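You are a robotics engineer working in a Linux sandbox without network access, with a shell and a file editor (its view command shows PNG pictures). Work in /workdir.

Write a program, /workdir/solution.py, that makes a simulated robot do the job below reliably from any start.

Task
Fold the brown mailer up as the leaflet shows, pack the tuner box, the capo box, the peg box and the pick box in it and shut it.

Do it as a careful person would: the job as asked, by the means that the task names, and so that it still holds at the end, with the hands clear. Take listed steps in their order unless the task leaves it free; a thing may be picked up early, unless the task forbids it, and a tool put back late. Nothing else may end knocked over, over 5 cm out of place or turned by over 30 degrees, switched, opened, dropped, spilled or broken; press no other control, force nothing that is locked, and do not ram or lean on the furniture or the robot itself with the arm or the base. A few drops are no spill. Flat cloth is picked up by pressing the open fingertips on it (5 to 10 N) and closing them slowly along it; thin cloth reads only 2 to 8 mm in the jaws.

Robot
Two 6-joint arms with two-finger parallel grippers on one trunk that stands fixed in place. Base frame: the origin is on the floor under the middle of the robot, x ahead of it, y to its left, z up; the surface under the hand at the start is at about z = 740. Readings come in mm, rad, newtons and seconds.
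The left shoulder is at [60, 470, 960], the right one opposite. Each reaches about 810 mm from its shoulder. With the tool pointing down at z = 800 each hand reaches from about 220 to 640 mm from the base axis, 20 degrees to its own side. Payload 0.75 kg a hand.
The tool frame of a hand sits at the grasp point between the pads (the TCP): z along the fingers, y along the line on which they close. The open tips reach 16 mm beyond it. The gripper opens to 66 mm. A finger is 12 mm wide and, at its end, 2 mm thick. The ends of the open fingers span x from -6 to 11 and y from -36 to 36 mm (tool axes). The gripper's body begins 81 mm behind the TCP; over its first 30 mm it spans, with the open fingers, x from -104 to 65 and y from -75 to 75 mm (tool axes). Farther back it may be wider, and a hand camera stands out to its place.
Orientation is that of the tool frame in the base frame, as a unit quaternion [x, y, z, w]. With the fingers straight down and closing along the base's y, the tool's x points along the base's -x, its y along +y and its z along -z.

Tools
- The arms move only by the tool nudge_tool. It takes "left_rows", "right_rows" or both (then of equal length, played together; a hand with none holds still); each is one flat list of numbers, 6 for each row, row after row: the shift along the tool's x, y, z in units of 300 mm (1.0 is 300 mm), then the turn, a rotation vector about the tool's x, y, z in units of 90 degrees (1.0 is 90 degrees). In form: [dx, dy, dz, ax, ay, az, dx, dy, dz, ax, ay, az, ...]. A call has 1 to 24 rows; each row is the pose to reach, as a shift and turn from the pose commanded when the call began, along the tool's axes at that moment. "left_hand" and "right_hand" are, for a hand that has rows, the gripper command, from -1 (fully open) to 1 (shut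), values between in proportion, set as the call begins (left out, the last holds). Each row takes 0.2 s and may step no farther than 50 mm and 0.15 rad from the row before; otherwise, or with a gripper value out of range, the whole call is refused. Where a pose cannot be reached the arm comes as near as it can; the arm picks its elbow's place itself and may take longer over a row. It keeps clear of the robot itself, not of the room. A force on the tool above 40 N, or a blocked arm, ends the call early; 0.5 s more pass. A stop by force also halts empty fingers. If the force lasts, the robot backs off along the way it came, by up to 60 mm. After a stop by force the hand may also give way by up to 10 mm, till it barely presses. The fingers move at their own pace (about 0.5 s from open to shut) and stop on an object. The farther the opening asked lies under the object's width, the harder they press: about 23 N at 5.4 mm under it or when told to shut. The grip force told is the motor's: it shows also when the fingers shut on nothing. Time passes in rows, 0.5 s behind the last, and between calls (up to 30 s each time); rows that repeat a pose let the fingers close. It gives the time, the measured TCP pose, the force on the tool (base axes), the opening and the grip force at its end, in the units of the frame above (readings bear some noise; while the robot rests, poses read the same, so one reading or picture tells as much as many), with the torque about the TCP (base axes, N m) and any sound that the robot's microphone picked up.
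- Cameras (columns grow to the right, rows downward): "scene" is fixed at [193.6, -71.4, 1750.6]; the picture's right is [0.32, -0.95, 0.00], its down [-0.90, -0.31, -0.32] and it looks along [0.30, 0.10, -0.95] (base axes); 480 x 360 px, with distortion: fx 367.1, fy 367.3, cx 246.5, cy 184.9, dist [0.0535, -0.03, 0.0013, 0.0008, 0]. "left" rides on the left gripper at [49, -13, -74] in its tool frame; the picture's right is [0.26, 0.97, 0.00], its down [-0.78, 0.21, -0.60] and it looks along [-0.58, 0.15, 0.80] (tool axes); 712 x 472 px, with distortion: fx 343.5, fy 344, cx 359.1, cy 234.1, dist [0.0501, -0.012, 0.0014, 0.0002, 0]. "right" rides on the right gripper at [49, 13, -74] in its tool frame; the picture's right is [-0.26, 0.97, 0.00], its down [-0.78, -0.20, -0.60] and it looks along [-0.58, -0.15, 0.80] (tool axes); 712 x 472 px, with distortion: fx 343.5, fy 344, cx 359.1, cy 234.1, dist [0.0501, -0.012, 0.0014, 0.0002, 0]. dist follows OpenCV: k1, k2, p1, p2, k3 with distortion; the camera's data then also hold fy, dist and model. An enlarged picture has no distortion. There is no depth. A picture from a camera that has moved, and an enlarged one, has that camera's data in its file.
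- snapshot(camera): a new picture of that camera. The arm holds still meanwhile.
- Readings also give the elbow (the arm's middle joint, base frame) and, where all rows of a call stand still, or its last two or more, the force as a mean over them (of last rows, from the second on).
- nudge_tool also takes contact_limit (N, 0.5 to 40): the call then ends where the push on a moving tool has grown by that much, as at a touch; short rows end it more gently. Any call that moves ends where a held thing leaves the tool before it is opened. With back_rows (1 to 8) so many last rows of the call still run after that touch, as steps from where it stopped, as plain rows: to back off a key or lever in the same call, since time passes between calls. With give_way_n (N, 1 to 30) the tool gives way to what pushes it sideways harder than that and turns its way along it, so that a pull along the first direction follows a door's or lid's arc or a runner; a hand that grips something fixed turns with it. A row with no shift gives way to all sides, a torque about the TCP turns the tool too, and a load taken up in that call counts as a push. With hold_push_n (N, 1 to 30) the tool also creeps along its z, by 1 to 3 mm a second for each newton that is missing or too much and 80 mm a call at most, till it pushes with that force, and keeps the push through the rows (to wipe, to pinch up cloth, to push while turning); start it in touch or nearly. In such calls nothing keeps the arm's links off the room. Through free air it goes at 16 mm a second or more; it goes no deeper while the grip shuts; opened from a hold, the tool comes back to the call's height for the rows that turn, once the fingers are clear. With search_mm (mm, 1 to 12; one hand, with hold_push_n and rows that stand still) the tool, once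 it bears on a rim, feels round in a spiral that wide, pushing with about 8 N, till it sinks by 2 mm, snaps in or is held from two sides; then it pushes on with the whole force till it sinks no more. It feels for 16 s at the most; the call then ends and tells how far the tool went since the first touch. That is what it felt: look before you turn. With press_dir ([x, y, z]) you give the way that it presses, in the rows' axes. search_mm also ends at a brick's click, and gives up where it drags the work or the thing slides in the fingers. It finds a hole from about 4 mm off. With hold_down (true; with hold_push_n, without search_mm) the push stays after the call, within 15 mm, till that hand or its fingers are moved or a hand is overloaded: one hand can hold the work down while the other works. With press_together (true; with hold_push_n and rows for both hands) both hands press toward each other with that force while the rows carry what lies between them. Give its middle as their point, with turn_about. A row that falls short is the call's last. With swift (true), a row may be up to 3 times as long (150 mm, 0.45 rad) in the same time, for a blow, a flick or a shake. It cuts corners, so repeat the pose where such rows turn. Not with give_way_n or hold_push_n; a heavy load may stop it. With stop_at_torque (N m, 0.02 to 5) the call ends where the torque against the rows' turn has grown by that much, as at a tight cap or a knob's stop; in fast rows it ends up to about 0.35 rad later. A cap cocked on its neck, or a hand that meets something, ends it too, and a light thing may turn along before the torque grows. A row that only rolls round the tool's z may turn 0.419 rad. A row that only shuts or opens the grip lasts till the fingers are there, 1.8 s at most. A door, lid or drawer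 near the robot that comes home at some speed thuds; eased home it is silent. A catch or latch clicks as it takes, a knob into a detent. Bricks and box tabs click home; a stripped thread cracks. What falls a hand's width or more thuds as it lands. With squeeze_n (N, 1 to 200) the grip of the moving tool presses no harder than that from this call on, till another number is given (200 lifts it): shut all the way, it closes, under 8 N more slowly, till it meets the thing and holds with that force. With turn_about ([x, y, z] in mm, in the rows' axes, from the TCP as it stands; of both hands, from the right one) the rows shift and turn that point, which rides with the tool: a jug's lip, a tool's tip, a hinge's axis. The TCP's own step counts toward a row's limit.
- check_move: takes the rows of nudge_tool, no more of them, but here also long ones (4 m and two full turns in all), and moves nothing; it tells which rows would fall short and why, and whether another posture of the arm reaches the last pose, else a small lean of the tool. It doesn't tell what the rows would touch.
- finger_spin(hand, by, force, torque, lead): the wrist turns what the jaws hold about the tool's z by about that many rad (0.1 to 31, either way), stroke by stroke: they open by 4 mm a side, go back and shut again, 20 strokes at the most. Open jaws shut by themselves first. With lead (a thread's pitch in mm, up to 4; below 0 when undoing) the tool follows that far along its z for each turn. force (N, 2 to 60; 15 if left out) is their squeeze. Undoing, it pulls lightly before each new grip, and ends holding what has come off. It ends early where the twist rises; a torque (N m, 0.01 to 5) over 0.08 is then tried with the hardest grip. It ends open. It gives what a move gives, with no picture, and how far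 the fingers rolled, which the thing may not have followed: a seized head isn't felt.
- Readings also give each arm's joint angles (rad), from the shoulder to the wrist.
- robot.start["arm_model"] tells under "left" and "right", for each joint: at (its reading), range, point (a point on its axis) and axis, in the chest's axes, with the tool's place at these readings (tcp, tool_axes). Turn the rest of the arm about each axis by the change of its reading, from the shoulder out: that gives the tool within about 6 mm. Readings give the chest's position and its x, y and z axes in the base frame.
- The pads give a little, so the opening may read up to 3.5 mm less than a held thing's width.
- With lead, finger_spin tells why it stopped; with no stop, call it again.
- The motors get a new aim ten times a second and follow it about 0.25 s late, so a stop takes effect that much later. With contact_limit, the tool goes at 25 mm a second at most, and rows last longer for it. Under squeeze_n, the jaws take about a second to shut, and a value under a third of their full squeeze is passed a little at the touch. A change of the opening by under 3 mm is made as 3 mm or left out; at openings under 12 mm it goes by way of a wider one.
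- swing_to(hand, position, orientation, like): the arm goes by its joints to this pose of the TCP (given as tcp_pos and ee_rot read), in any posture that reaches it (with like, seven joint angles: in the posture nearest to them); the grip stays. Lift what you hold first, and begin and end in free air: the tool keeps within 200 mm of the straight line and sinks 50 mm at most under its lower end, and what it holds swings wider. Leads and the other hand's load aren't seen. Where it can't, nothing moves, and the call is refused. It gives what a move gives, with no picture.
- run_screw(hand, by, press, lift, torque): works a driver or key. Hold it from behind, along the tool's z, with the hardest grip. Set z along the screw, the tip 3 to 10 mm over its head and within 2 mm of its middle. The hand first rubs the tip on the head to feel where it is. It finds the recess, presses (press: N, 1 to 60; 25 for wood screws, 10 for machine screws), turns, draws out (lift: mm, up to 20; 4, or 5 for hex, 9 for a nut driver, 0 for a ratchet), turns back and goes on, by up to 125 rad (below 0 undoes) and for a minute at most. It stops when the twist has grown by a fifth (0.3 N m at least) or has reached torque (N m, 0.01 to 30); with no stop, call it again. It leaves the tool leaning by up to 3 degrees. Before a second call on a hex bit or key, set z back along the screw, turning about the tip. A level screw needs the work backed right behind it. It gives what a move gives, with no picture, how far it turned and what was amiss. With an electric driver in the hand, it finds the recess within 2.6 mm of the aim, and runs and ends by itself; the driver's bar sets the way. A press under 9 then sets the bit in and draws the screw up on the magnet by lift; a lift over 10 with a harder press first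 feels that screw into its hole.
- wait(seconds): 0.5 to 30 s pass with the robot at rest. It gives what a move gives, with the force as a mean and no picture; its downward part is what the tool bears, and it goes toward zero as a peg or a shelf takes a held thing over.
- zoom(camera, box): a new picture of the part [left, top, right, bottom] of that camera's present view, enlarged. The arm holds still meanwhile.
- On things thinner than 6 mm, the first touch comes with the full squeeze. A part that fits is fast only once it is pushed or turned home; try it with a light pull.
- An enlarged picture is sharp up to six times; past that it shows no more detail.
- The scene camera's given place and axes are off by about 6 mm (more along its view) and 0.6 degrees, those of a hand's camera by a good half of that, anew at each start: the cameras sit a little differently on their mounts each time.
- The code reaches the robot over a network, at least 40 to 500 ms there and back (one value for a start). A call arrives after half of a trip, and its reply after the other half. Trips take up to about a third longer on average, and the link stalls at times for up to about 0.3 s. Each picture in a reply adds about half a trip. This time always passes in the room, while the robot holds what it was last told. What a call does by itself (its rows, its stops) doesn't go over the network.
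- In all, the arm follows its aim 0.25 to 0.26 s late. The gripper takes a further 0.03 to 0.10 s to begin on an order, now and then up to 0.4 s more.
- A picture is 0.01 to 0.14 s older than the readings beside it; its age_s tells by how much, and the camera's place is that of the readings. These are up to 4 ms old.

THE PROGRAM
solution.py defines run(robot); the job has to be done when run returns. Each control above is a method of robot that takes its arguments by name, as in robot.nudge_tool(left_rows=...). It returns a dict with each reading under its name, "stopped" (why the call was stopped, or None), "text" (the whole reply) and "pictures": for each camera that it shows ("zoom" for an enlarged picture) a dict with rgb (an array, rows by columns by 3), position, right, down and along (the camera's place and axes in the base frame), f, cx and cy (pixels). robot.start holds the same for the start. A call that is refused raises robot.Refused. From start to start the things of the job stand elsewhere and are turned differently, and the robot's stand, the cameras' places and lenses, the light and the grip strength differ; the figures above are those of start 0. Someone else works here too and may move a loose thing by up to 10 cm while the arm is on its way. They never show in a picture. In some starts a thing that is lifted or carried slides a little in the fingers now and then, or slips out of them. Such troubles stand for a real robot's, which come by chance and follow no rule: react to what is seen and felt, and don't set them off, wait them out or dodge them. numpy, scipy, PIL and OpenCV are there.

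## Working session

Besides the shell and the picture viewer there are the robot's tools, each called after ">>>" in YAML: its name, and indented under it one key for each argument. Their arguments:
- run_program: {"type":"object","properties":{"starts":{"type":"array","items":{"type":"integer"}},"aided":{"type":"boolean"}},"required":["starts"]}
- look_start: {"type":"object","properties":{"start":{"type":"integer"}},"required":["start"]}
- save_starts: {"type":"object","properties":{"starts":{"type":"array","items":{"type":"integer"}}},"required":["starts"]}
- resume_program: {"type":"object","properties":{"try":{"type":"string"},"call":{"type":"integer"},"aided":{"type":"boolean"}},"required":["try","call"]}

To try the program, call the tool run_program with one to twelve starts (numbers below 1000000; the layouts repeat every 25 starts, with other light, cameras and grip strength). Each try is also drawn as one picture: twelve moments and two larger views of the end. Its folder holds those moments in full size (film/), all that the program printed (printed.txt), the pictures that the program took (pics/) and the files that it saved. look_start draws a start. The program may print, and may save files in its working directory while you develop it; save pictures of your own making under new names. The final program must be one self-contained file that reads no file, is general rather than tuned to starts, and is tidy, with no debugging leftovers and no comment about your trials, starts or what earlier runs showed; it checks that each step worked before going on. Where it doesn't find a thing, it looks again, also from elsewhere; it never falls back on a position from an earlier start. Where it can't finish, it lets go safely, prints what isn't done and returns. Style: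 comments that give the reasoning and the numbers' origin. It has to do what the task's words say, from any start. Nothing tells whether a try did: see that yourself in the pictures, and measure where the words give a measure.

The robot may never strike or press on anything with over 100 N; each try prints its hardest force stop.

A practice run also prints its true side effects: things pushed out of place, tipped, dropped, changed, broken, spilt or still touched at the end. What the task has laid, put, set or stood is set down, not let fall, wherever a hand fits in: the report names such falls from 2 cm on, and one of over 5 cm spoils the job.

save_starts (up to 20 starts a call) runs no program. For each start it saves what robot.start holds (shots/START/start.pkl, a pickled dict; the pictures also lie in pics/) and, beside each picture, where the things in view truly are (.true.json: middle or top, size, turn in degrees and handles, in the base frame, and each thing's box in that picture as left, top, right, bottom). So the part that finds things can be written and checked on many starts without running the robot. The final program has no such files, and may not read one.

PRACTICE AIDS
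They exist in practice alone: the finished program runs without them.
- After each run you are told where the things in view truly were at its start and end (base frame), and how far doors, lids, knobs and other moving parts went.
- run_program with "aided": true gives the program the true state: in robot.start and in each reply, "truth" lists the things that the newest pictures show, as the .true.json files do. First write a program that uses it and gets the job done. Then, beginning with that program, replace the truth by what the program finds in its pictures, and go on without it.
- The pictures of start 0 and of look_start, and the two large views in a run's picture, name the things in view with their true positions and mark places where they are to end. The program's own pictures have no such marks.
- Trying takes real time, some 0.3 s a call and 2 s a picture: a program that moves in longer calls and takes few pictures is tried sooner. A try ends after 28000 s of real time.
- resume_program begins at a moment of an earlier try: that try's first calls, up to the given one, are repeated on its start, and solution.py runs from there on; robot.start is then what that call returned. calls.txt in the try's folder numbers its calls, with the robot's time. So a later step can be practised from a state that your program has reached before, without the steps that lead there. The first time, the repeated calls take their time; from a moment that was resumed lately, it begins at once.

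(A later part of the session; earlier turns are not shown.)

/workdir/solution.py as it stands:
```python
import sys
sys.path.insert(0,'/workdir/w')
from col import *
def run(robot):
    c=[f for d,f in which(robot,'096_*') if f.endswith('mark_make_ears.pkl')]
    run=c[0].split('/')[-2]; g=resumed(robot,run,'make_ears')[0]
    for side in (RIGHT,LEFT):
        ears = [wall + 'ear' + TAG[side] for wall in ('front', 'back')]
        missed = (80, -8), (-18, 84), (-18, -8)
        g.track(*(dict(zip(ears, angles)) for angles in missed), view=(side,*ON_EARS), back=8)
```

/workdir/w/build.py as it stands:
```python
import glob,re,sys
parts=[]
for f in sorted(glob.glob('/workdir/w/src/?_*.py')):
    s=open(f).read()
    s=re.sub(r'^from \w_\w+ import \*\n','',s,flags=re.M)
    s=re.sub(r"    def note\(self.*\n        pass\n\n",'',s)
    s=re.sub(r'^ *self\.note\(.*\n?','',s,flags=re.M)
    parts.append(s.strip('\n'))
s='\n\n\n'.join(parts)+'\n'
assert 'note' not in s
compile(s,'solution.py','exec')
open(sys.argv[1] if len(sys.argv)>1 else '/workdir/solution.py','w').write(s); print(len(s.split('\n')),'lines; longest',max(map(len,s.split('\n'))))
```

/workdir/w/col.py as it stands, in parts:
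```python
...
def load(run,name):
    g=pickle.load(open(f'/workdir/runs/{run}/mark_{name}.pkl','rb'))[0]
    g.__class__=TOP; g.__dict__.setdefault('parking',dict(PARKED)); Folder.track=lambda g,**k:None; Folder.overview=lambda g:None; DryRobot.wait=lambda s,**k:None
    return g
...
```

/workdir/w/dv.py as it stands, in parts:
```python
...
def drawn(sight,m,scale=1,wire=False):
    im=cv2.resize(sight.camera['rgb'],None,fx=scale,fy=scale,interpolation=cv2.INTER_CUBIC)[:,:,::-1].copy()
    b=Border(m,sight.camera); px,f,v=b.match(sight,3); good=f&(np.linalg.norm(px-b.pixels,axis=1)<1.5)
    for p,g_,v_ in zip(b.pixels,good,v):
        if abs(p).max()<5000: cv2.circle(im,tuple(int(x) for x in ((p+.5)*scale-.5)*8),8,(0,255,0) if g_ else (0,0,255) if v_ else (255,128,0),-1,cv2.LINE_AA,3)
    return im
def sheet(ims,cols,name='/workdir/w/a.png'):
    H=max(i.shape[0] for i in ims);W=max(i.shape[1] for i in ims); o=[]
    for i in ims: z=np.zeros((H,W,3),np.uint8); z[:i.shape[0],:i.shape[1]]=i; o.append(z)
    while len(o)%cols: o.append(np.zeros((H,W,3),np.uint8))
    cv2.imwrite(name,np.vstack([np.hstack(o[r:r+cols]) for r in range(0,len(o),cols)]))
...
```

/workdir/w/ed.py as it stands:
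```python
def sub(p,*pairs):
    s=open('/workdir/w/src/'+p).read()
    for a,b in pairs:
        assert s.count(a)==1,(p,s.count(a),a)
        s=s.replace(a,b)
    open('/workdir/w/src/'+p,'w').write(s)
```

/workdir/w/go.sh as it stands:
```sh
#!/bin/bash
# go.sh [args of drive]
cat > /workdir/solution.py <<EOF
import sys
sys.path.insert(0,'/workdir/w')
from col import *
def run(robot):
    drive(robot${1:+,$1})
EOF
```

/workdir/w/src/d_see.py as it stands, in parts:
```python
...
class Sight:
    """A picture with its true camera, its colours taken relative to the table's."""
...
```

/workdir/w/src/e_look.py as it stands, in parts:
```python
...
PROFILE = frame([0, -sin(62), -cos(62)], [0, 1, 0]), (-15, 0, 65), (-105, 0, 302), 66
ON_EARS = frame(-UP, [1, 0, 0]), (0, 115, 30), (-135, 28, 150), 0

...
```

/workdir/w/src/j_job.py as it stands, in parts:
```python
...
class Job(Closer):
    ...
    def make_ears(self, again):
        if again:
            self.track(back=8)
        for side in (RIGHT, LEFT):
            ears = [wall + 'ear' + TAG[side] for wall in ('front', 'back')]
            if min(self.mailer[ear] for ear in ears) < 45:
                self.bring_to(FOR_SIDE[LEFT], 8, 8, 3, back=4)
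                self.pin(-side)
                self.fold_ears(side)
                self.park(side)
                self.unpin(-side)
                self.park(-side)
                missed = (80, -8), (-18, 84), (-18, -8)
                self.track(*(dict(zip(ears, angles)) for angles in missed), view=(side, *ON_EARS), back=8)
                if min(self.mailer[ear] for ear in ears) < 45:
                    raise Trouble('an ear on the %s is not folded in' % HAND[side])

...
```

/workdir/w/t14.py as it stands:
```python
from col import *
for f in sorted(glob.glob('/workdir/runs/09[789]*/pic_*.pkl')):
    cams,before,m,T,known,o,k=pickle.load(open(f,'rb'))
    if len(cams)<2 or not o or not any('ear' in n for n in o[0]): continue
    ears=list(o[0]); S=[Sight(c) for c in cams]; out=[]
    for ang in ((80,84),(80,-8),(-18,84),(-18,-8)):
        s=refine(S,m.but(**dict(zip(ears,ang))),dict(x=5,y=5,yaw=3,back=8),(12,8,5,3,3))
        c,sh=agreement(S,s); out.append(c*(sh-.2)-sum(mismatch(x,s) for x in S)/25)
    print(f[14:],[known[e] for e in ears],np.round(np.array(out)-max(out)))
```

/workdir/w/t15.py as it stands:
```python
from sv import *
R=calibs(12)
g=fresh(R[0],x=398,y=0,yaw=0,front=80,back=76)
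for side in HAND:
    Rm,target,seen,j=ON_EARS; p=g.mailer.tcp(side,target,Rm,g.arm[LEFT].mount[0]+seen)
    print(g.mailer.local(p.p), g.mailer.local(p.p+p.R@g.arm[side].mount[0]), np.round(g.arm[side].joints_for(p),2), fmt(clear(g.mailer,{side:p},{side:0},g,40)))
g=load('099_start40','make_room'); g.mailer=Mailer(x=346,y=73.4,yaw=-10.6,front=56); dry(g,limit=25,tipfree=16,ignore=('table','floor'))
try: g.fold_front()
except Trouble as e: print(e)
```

```bash
cd /workdir/w; sed -i "s#09\[789\]\*#10[12]*#" t14.py; python t14.py; cat > t16.py <<'E'
from col import *
ims=[]
for f in sorted(glob.glob('/workdir/runs/10[12]*/pic_*.pkl')):
    cams,before,m,T,known,o,k=pickle.load(open(f,'rb'))
    ims.append(drawn(Sight(cams[1]),m))
sheet(ims,2)
E
python t16.py
```

```text
101_start44/pic_208.pkl [-42.5, 86.2] [  0. -42.  -3. -42.]
101_start44/pic_212.pkl [-42.6, 86.1] [-13. -33.   0. -21.]
102_start41/pic_230.pkl [87.7, 86.7] [  0. -38. -19. -60.]
102_start41/pic_234.pkl [90.8, 3.2] [-20.  -4. -17.   0.]
```

View /workdir/w/a.png

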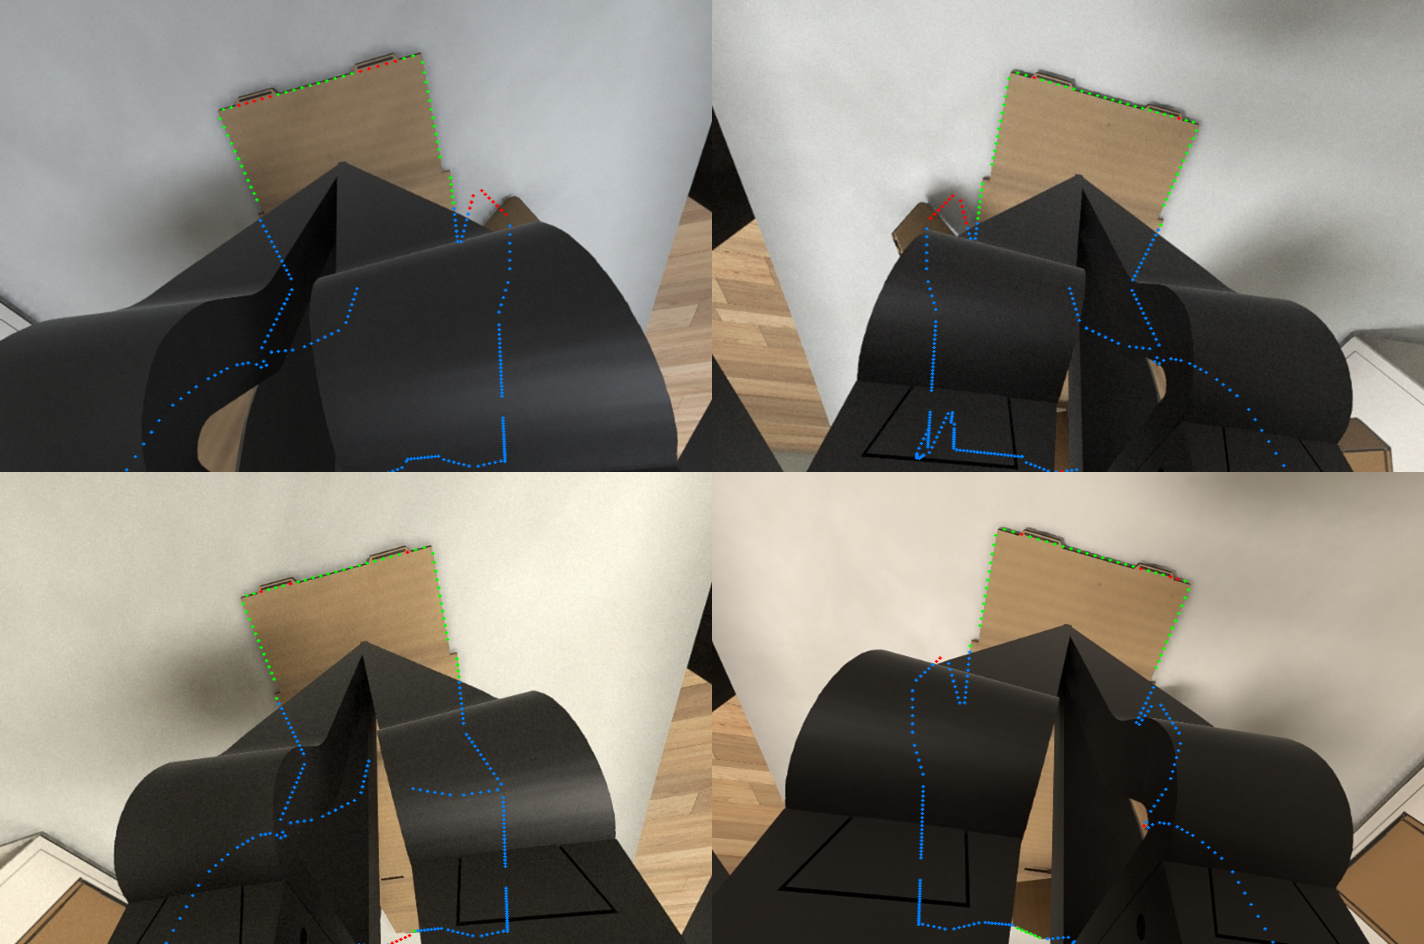

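```bash
cd /workdir/w; python - <<'E'
from ed import sub
sub('e_look.py',("(0, 115, 30), (-135, 28, 150), 0","(0, 120, 30), (-45, 30, 230), 66"))
E
python t15.py | head -2
```

```text
[-16.  116.1 186.3] [-30. 165. 260.] [ 0.8  0.5  1.4 -0.   1.4 -0.7] 
[ -16.  -116.1  186.3] [ -28.8 -165.   260.5] [ 0.8  0.5  1.4  0.1  1.3 -0.8] 
```

>>> resume_program:
  try: "096_start44"
  call: 204
  aided: true

```text
start 44: the program ran to its end; ended at 556 s after 8 calls; force stops 0; side effects: none; picture: runs/103_start44/film.png
truly, at the start (base frame, mm): brown mailer middle [316.0, 9.0, 741.0], turned -107.0 degrees; tuner box middle [514.0, 287.0, 750.0], turned -89.0 degrees; brown mailer inside top [320.0, 8.0, 743.0], turned -107.0 degrees; capo box middle [692.0, 242.0, 749.0], turned -107.0 degrees; peg box middle [521.0, -232.0, 750.0], turned -109.0 degrees; pick box middle [442.0, -276.0, 749.0], turned -98.0 degrees; brown mailer right back ear middle [362.0, -125.0, 741.0], turned to 0.0 degrees (shut 90.0, open 0.0); brown mailer right outer wall middle [281.0, -108.0, 741.0], turned to -0.0 degrees (shut 90.0, open 0.0); brown mailer right wall top middle [271.0, -139.0, 741.0], turned to 0.0 degrees (shut 90.0, open 0.0); brown mailer right inner wall middle [262.0, -169.0, 741.0], turned to 0.0 degrees (shut 90.0, open 0.0); brown mailer right lid wing middle [446.0, -138.0, 741.0], turned to 0.0 degrees (shut 90.0, open 0.0); brown mailer right front ear middle [204.0, -77.0, 741.0], turned to -0.0 degrees (shut 90.0, open 0.0); brown mailer back wall middle [397.0, -16.0, 741.0], turned to -0.0 degrees (shut 90.0, open 0.0); brown mailer lid middle [475.0, -39.0, 741.0], turned to -0.0 degrees (shut 90.0, open 0.0); brown mailer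 front wall middle [236.0, 33.0, 741.0], turned to 0.0 degrees (shut 90.0, open 0.0); brown mailer left front ear middle [270.0, 142.0, 741.0], turned to -0.0 degrees (shut 90.0, open 0.0)
truly, at the end (base frame, mm): brown mailer middle [398.0, -1.0, 741.0], turned -92.0 degrees; tuner box middle [401.0, 402.0, 750.0], turned -91.0 degrees; brown mailer inside top [402.0, -1.0, 743.0], turned -92.0 degrees; capo box middle [503.0, 398.0, 749.0], turned -91.0 degrees; peg box middle [494.0, -414.0, 750.0], turned -90.0 degrees; pick box middle [393.0, -412.0, 749.0], turned -90.0 degrees; brown mailer left inner wall middle [404.0, 184.0, 742.0], turned to -0.0 degrees (shut 90.0, open 0.0); brown mailer right inner wall middle [392.0, -186.0, 742.0], turned to -0.1 degrees (shut 90.0, open 0.0); brown mailer left front ear middle [328.0, 110.0, 767.0], turned to -42.6 degrees (shut 90.0, open 0.0); brown mailer left wall top middle [403.0, 153.0, 742.0], turned to 0.4 degrees (shut 90.0, open 0.0); brown mailer right wall top middle [393.0, -154.0, 742.0], turned to 0.2 degrees (shut 90.0, open 0.0); brown mailer right front ear middle [321.0, -106.0, 767.0], turned to -42.5 degrees (shut 90.0, open 0.0); brown mailer left lid wing middle [484.0, 99.0, 850.0], turned to 0.1 degrees (shut 90.0, open 0.0); brown mailer right lid wing middle [478.0, -106.0, 850.0], turned to -0.7 degrees (shut 90.0, open 0.0); brown mailer left outer wall middle [402.0, 121.0, 742.0], turned to 0.1 degrees (shut 90.0, open 0.0); brown mailer right outer wall middle [394.0, -123.0, 742.0], turned to 0.0 degrees (shut 90.0, open 0.0)
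truly, parts that move: brown mailer right back ear turns from 90 (shut) to 0 (open) degrees: 0 at the start, 0 to 86.2 on the way, 86.2 at the end; brown mailer right outer wall turns from 90 (shut) to 0 (open) degrees: -0 at the start, -0 to -0 on the way, 0 at the end; brown mailer right wall top turns from 90 (shut) to 0 (open) degrees: 0 at the start, 0 to 0.2 on the way, 0.2 at the end; brown mailer right inner wall turns from 90 (shut) to 0 (open) degrees: 0 at the start, -0.1 to 0 on the way, -0.1 at the end; brown mailer right lid wing turns from 90 (shut) to 0 (open) degrees: 0 at the start, -0.7 to 0 on the way, -0.7 at the end; brown mailer right front ear turns from 90 (shut) to 0 (open) degrees: -0 at the start, -42.5 to -0 on the way, -42.5 at the end; brown mailer back wall turns from 90 (shut) to 0 (open) degrees: -0 at the start, -0 to 75.5 on the way, 75.5 at the end; brown mailer lid turns from 90 (shut) to 0 (open) degrees: -0 at the start, -0 to 0.6 on the way, 0.6 at the end
208 TRACK/4 x=398.9 yaw=-1.1 y=6.1 front=80 back=76 frontearR=-18 backearR=84 frontearL=84 backearL=84 agree 0.83/12757 0.56/8561 | TRUE fEL=-43 fER=-42 @398,-1,-2
212 TRACK/4 x=399.0 yaw=-1.2 y=5.4 front=80 back=76 frontearR=-18 backearR=84 frontearL=-18 backearL=84 agree 0.84/12669 0.55/6205 | TRUE fEL=-43 fER=-42 @398,-1,-2
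```

>>> resume_program:
  try: "096_start41"
  call: 226
  aided: true

```text
start 41: the program ran to its end; ended at 629 s after 8 calls; force stops 0; side effects: none; picture: runs/104_start41/film.png
truly, at the start (base frame, mm): brown mailer middle [322.0, 95.0, 741.0], turned -101.0 degrees; tuner box middle [548.0, 300.0, 750.0], turned -76.0 degrees; brown mailer inside top [326.0, 94.0, 743.0], turned -101.0 degrees; capo box middle [479.0, 255.0, 749.0], turned -61.0 degrees; peg box middle [644.0, -200.0, 750.0], turned -66.0 degrees; pick box middle [425.0, -171.0, 749.0], turned -105.0 degrees; brown mailer left outer wall middle [346.0, 214.0, 741.0], turned to -0.0 degrees (shut 90.0, open 0.0); brown mailer left wall top middle [352.0, 246.0, 741.0], turned to 0.0 degrees (shut 90.0, open 0.0); brown mailer left back ear middle [425.0, 191.0, 741.0], turned to 0.0 degrees (shut 90.0, open 0.0); brown mailer left inner wall middle [358.0, 276.0, 741.0], turned to 0.0 degrees (shut 90.0, open 0.0); brown mailer left front ear middle [263.0, 223.0, 741.0], turned to -0.0 degrees (shut 90.0, open 0.0); brown mailer right inner wall middle [286.0, -87.0, 741.0], turned to 0.0 degrees (shut 90.0, open 0.0); brown mailer right wall top middle [292.0, -56.0, 741.0], turned to 0.0 degrees (shut 90.0, open 0.0); brown mailer right outer wall middle [299.0, -25.0, 741.0], turned to -0.0 degrees (shut 90.0, open 0.0); brown mailer back wall middle [405.0, 78.0, 741.0], turned to -0.0 degrees (shut 90.0, open 0.0); brown mailer right front ear middle [219.0, -1.0, 741.0], turned to -0.0 degrees (shut 90.0, open 0.0)
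truly, at the end (base frame, mm): brown mailer middle [401.0, 0.0, 741.0], turned -93.0 degrees; tuner box middle [494.0, 405.0, 750.0], turned -90.0 degrees; brown mailer inside top [405.0, 0.0, 743.0], turned -93.0 degrees; capo box middle [394.0, 405.0, 749.0], turned -90.0 degrees; peg box middle [497.0, -408.0, 750.0], turned -90.0 degrees; pick box middle [397.0, -409.0, 749.0], turned -90.0 degrees; brown mailer right inner wall middle [392.0, -185.0, 742.0], turned to -0.1 degrees (shut 90.0, open 0.0); brown mailer left inner wall middle [410.0, 185.0, 742.0], turned to -0.0 degrees (shut 90.0, open 0.0); brown mailer right wall top middle [393.0, -154.0, 742.0], turned to 0.2 degrees (shut 90.0, open 0.0); brown mailer right lid wing middle [474.0, -106.0, 851.0], turned to -0.3 degrees (shut 90.0, open 0.0); brown mailer left wall top middle [408.0, 154.0, 742.0], turned to 0.3 degrees (shut 90.0, open 0.0); brown mailer left lid wing middle [484.0, 99.0, 851.0], turned to 0.1 degrees (shut 90.0, open 0.0); brown mailer left front ear middle [369.0, 91.0, 773.0], turned to 90.8 degrees (shut 90.0, open 0.0); brown mailer right front ear middle [360.0, -89.0, 773.0], turned to 87.7 degrees (shut 90.0, open 0.0); brown mailer right outer wall middle [395.0, -122.0, 742.0], turned to 0.1 degrees (shut 90.0, open 0.0); brown mailer left outer wall middle [407.0, 122.0, 742.0], turned to 0.0 degrees (shut 90.0, open 0.0)
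truly, parts that move: brown mailer left outer wall turns from 90 (shut) to 0 (open) degrees: -0 at the start, -0 to -0 on the way, 0 at the end; brown mailer left wall top turns from 90 (shut) to 0 (open) degrees: 0 at the start, 0 to 0.3 on the way, 0.3 at the end; brown mailer left back ear turns from 90 (shut) to 0 (open) degrees: 0 at the start, 0 to 3.2 on the way, 3.2 at the end; brown mailer left inner wall turns from 90 (shut) to 0 (open) degrees: 0 at the start, 0 to 0 on the way, -0 at the end; brown mailer left front ear turns from 90 (shut) to 0 (open) degrees: -0 at the start, -0 to 90.8 on the way, 90.8 at the end; brown mailer right inner wall turns from 90 (shut) to 0 (open) degrees: 0 at the start, -0.1 to 0 on the way, -0.1 at the end; brown mailer right wall top turns from 90 (shut) to 0 (open) degrees: 0 at the start, 0 to 0.2 on the way, 0.2 at the end; brown mailer right outer wall turns from 90 (shut) to 0 (open) degrees: -0 at the start, -0 to 0.1 on the way, 0.1 at the end
230 TRACK/4 x=403.4 yaw=-2.9 y=1.2 front=80 back=78 frontearR=84 backearR=84 frontearL=84 backearL=84 agree 0.73/8839 0.57/6479 | TRUE bEL=3 bER=87 fEL=91 fER=88 @401,0,-3
234 TRACK/4 x=403.2 yaw=-2.9 y=0.5 front=80 back=78 frontearR=84 backearR=84 frontearL=80 backearL=-8 agree 0.77/8430 0.48/6402 | TRUE fEL=91 fER=88 @401,0,-3
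```

```bash
cd /workdir/w; sed -i "s#10\[12\]\*#10[34]*#" t14.py t16.py; python t14.py; python t16.py
```

```text
103_start44/pic_208.pkl [-42.5, 86.2] [ -17. -130.    0. -115.]
103_start44/pic_212.pkl [-42.6, 86.1] [-41. -90.   0. -51.]
104_start41/pic_230.pkl [87.7, 86.7] [   0. -111.  -73. -177.]
104_start41/pic_234.pkl [90.8, 3.2] [ -85.    0. -139.  -46.]
```

View /workdir/w/a.png

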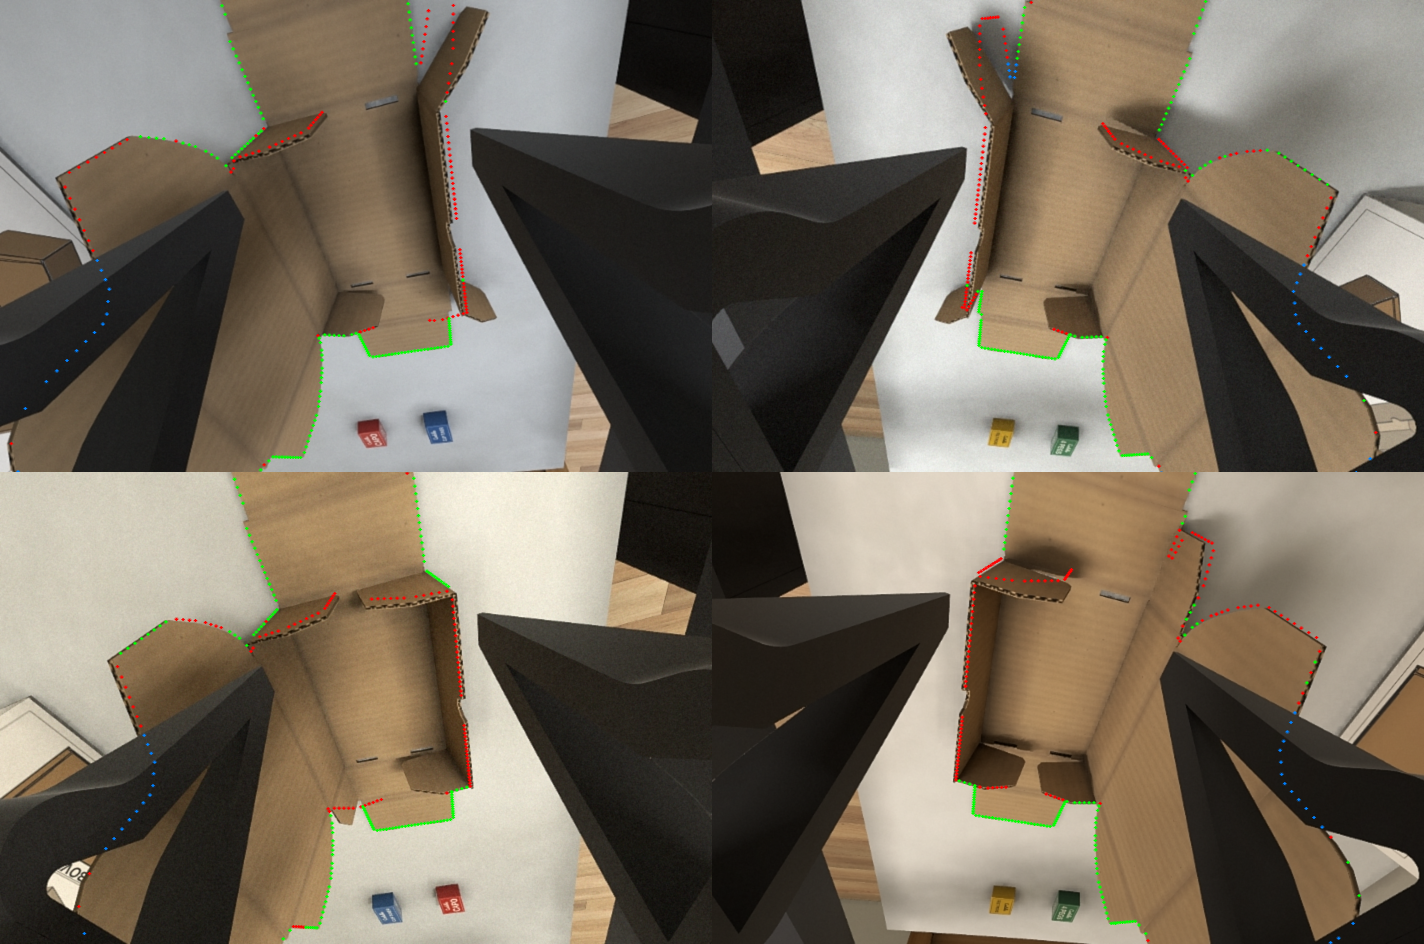

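```bash
cd /workdir/w; python - <<'E'
from ed import sub
sub('j_job.py',("missed = (80, -8), (-18, 84), (-18, -8)","missed = (80, -8), (-24, 84), (-24, -8)"))
E
cp -r src bak/105; python build.py; cp /workdir/solution.py bak/sol105.py; ./go.sh
```

```text
2091 lines; longest 153
```

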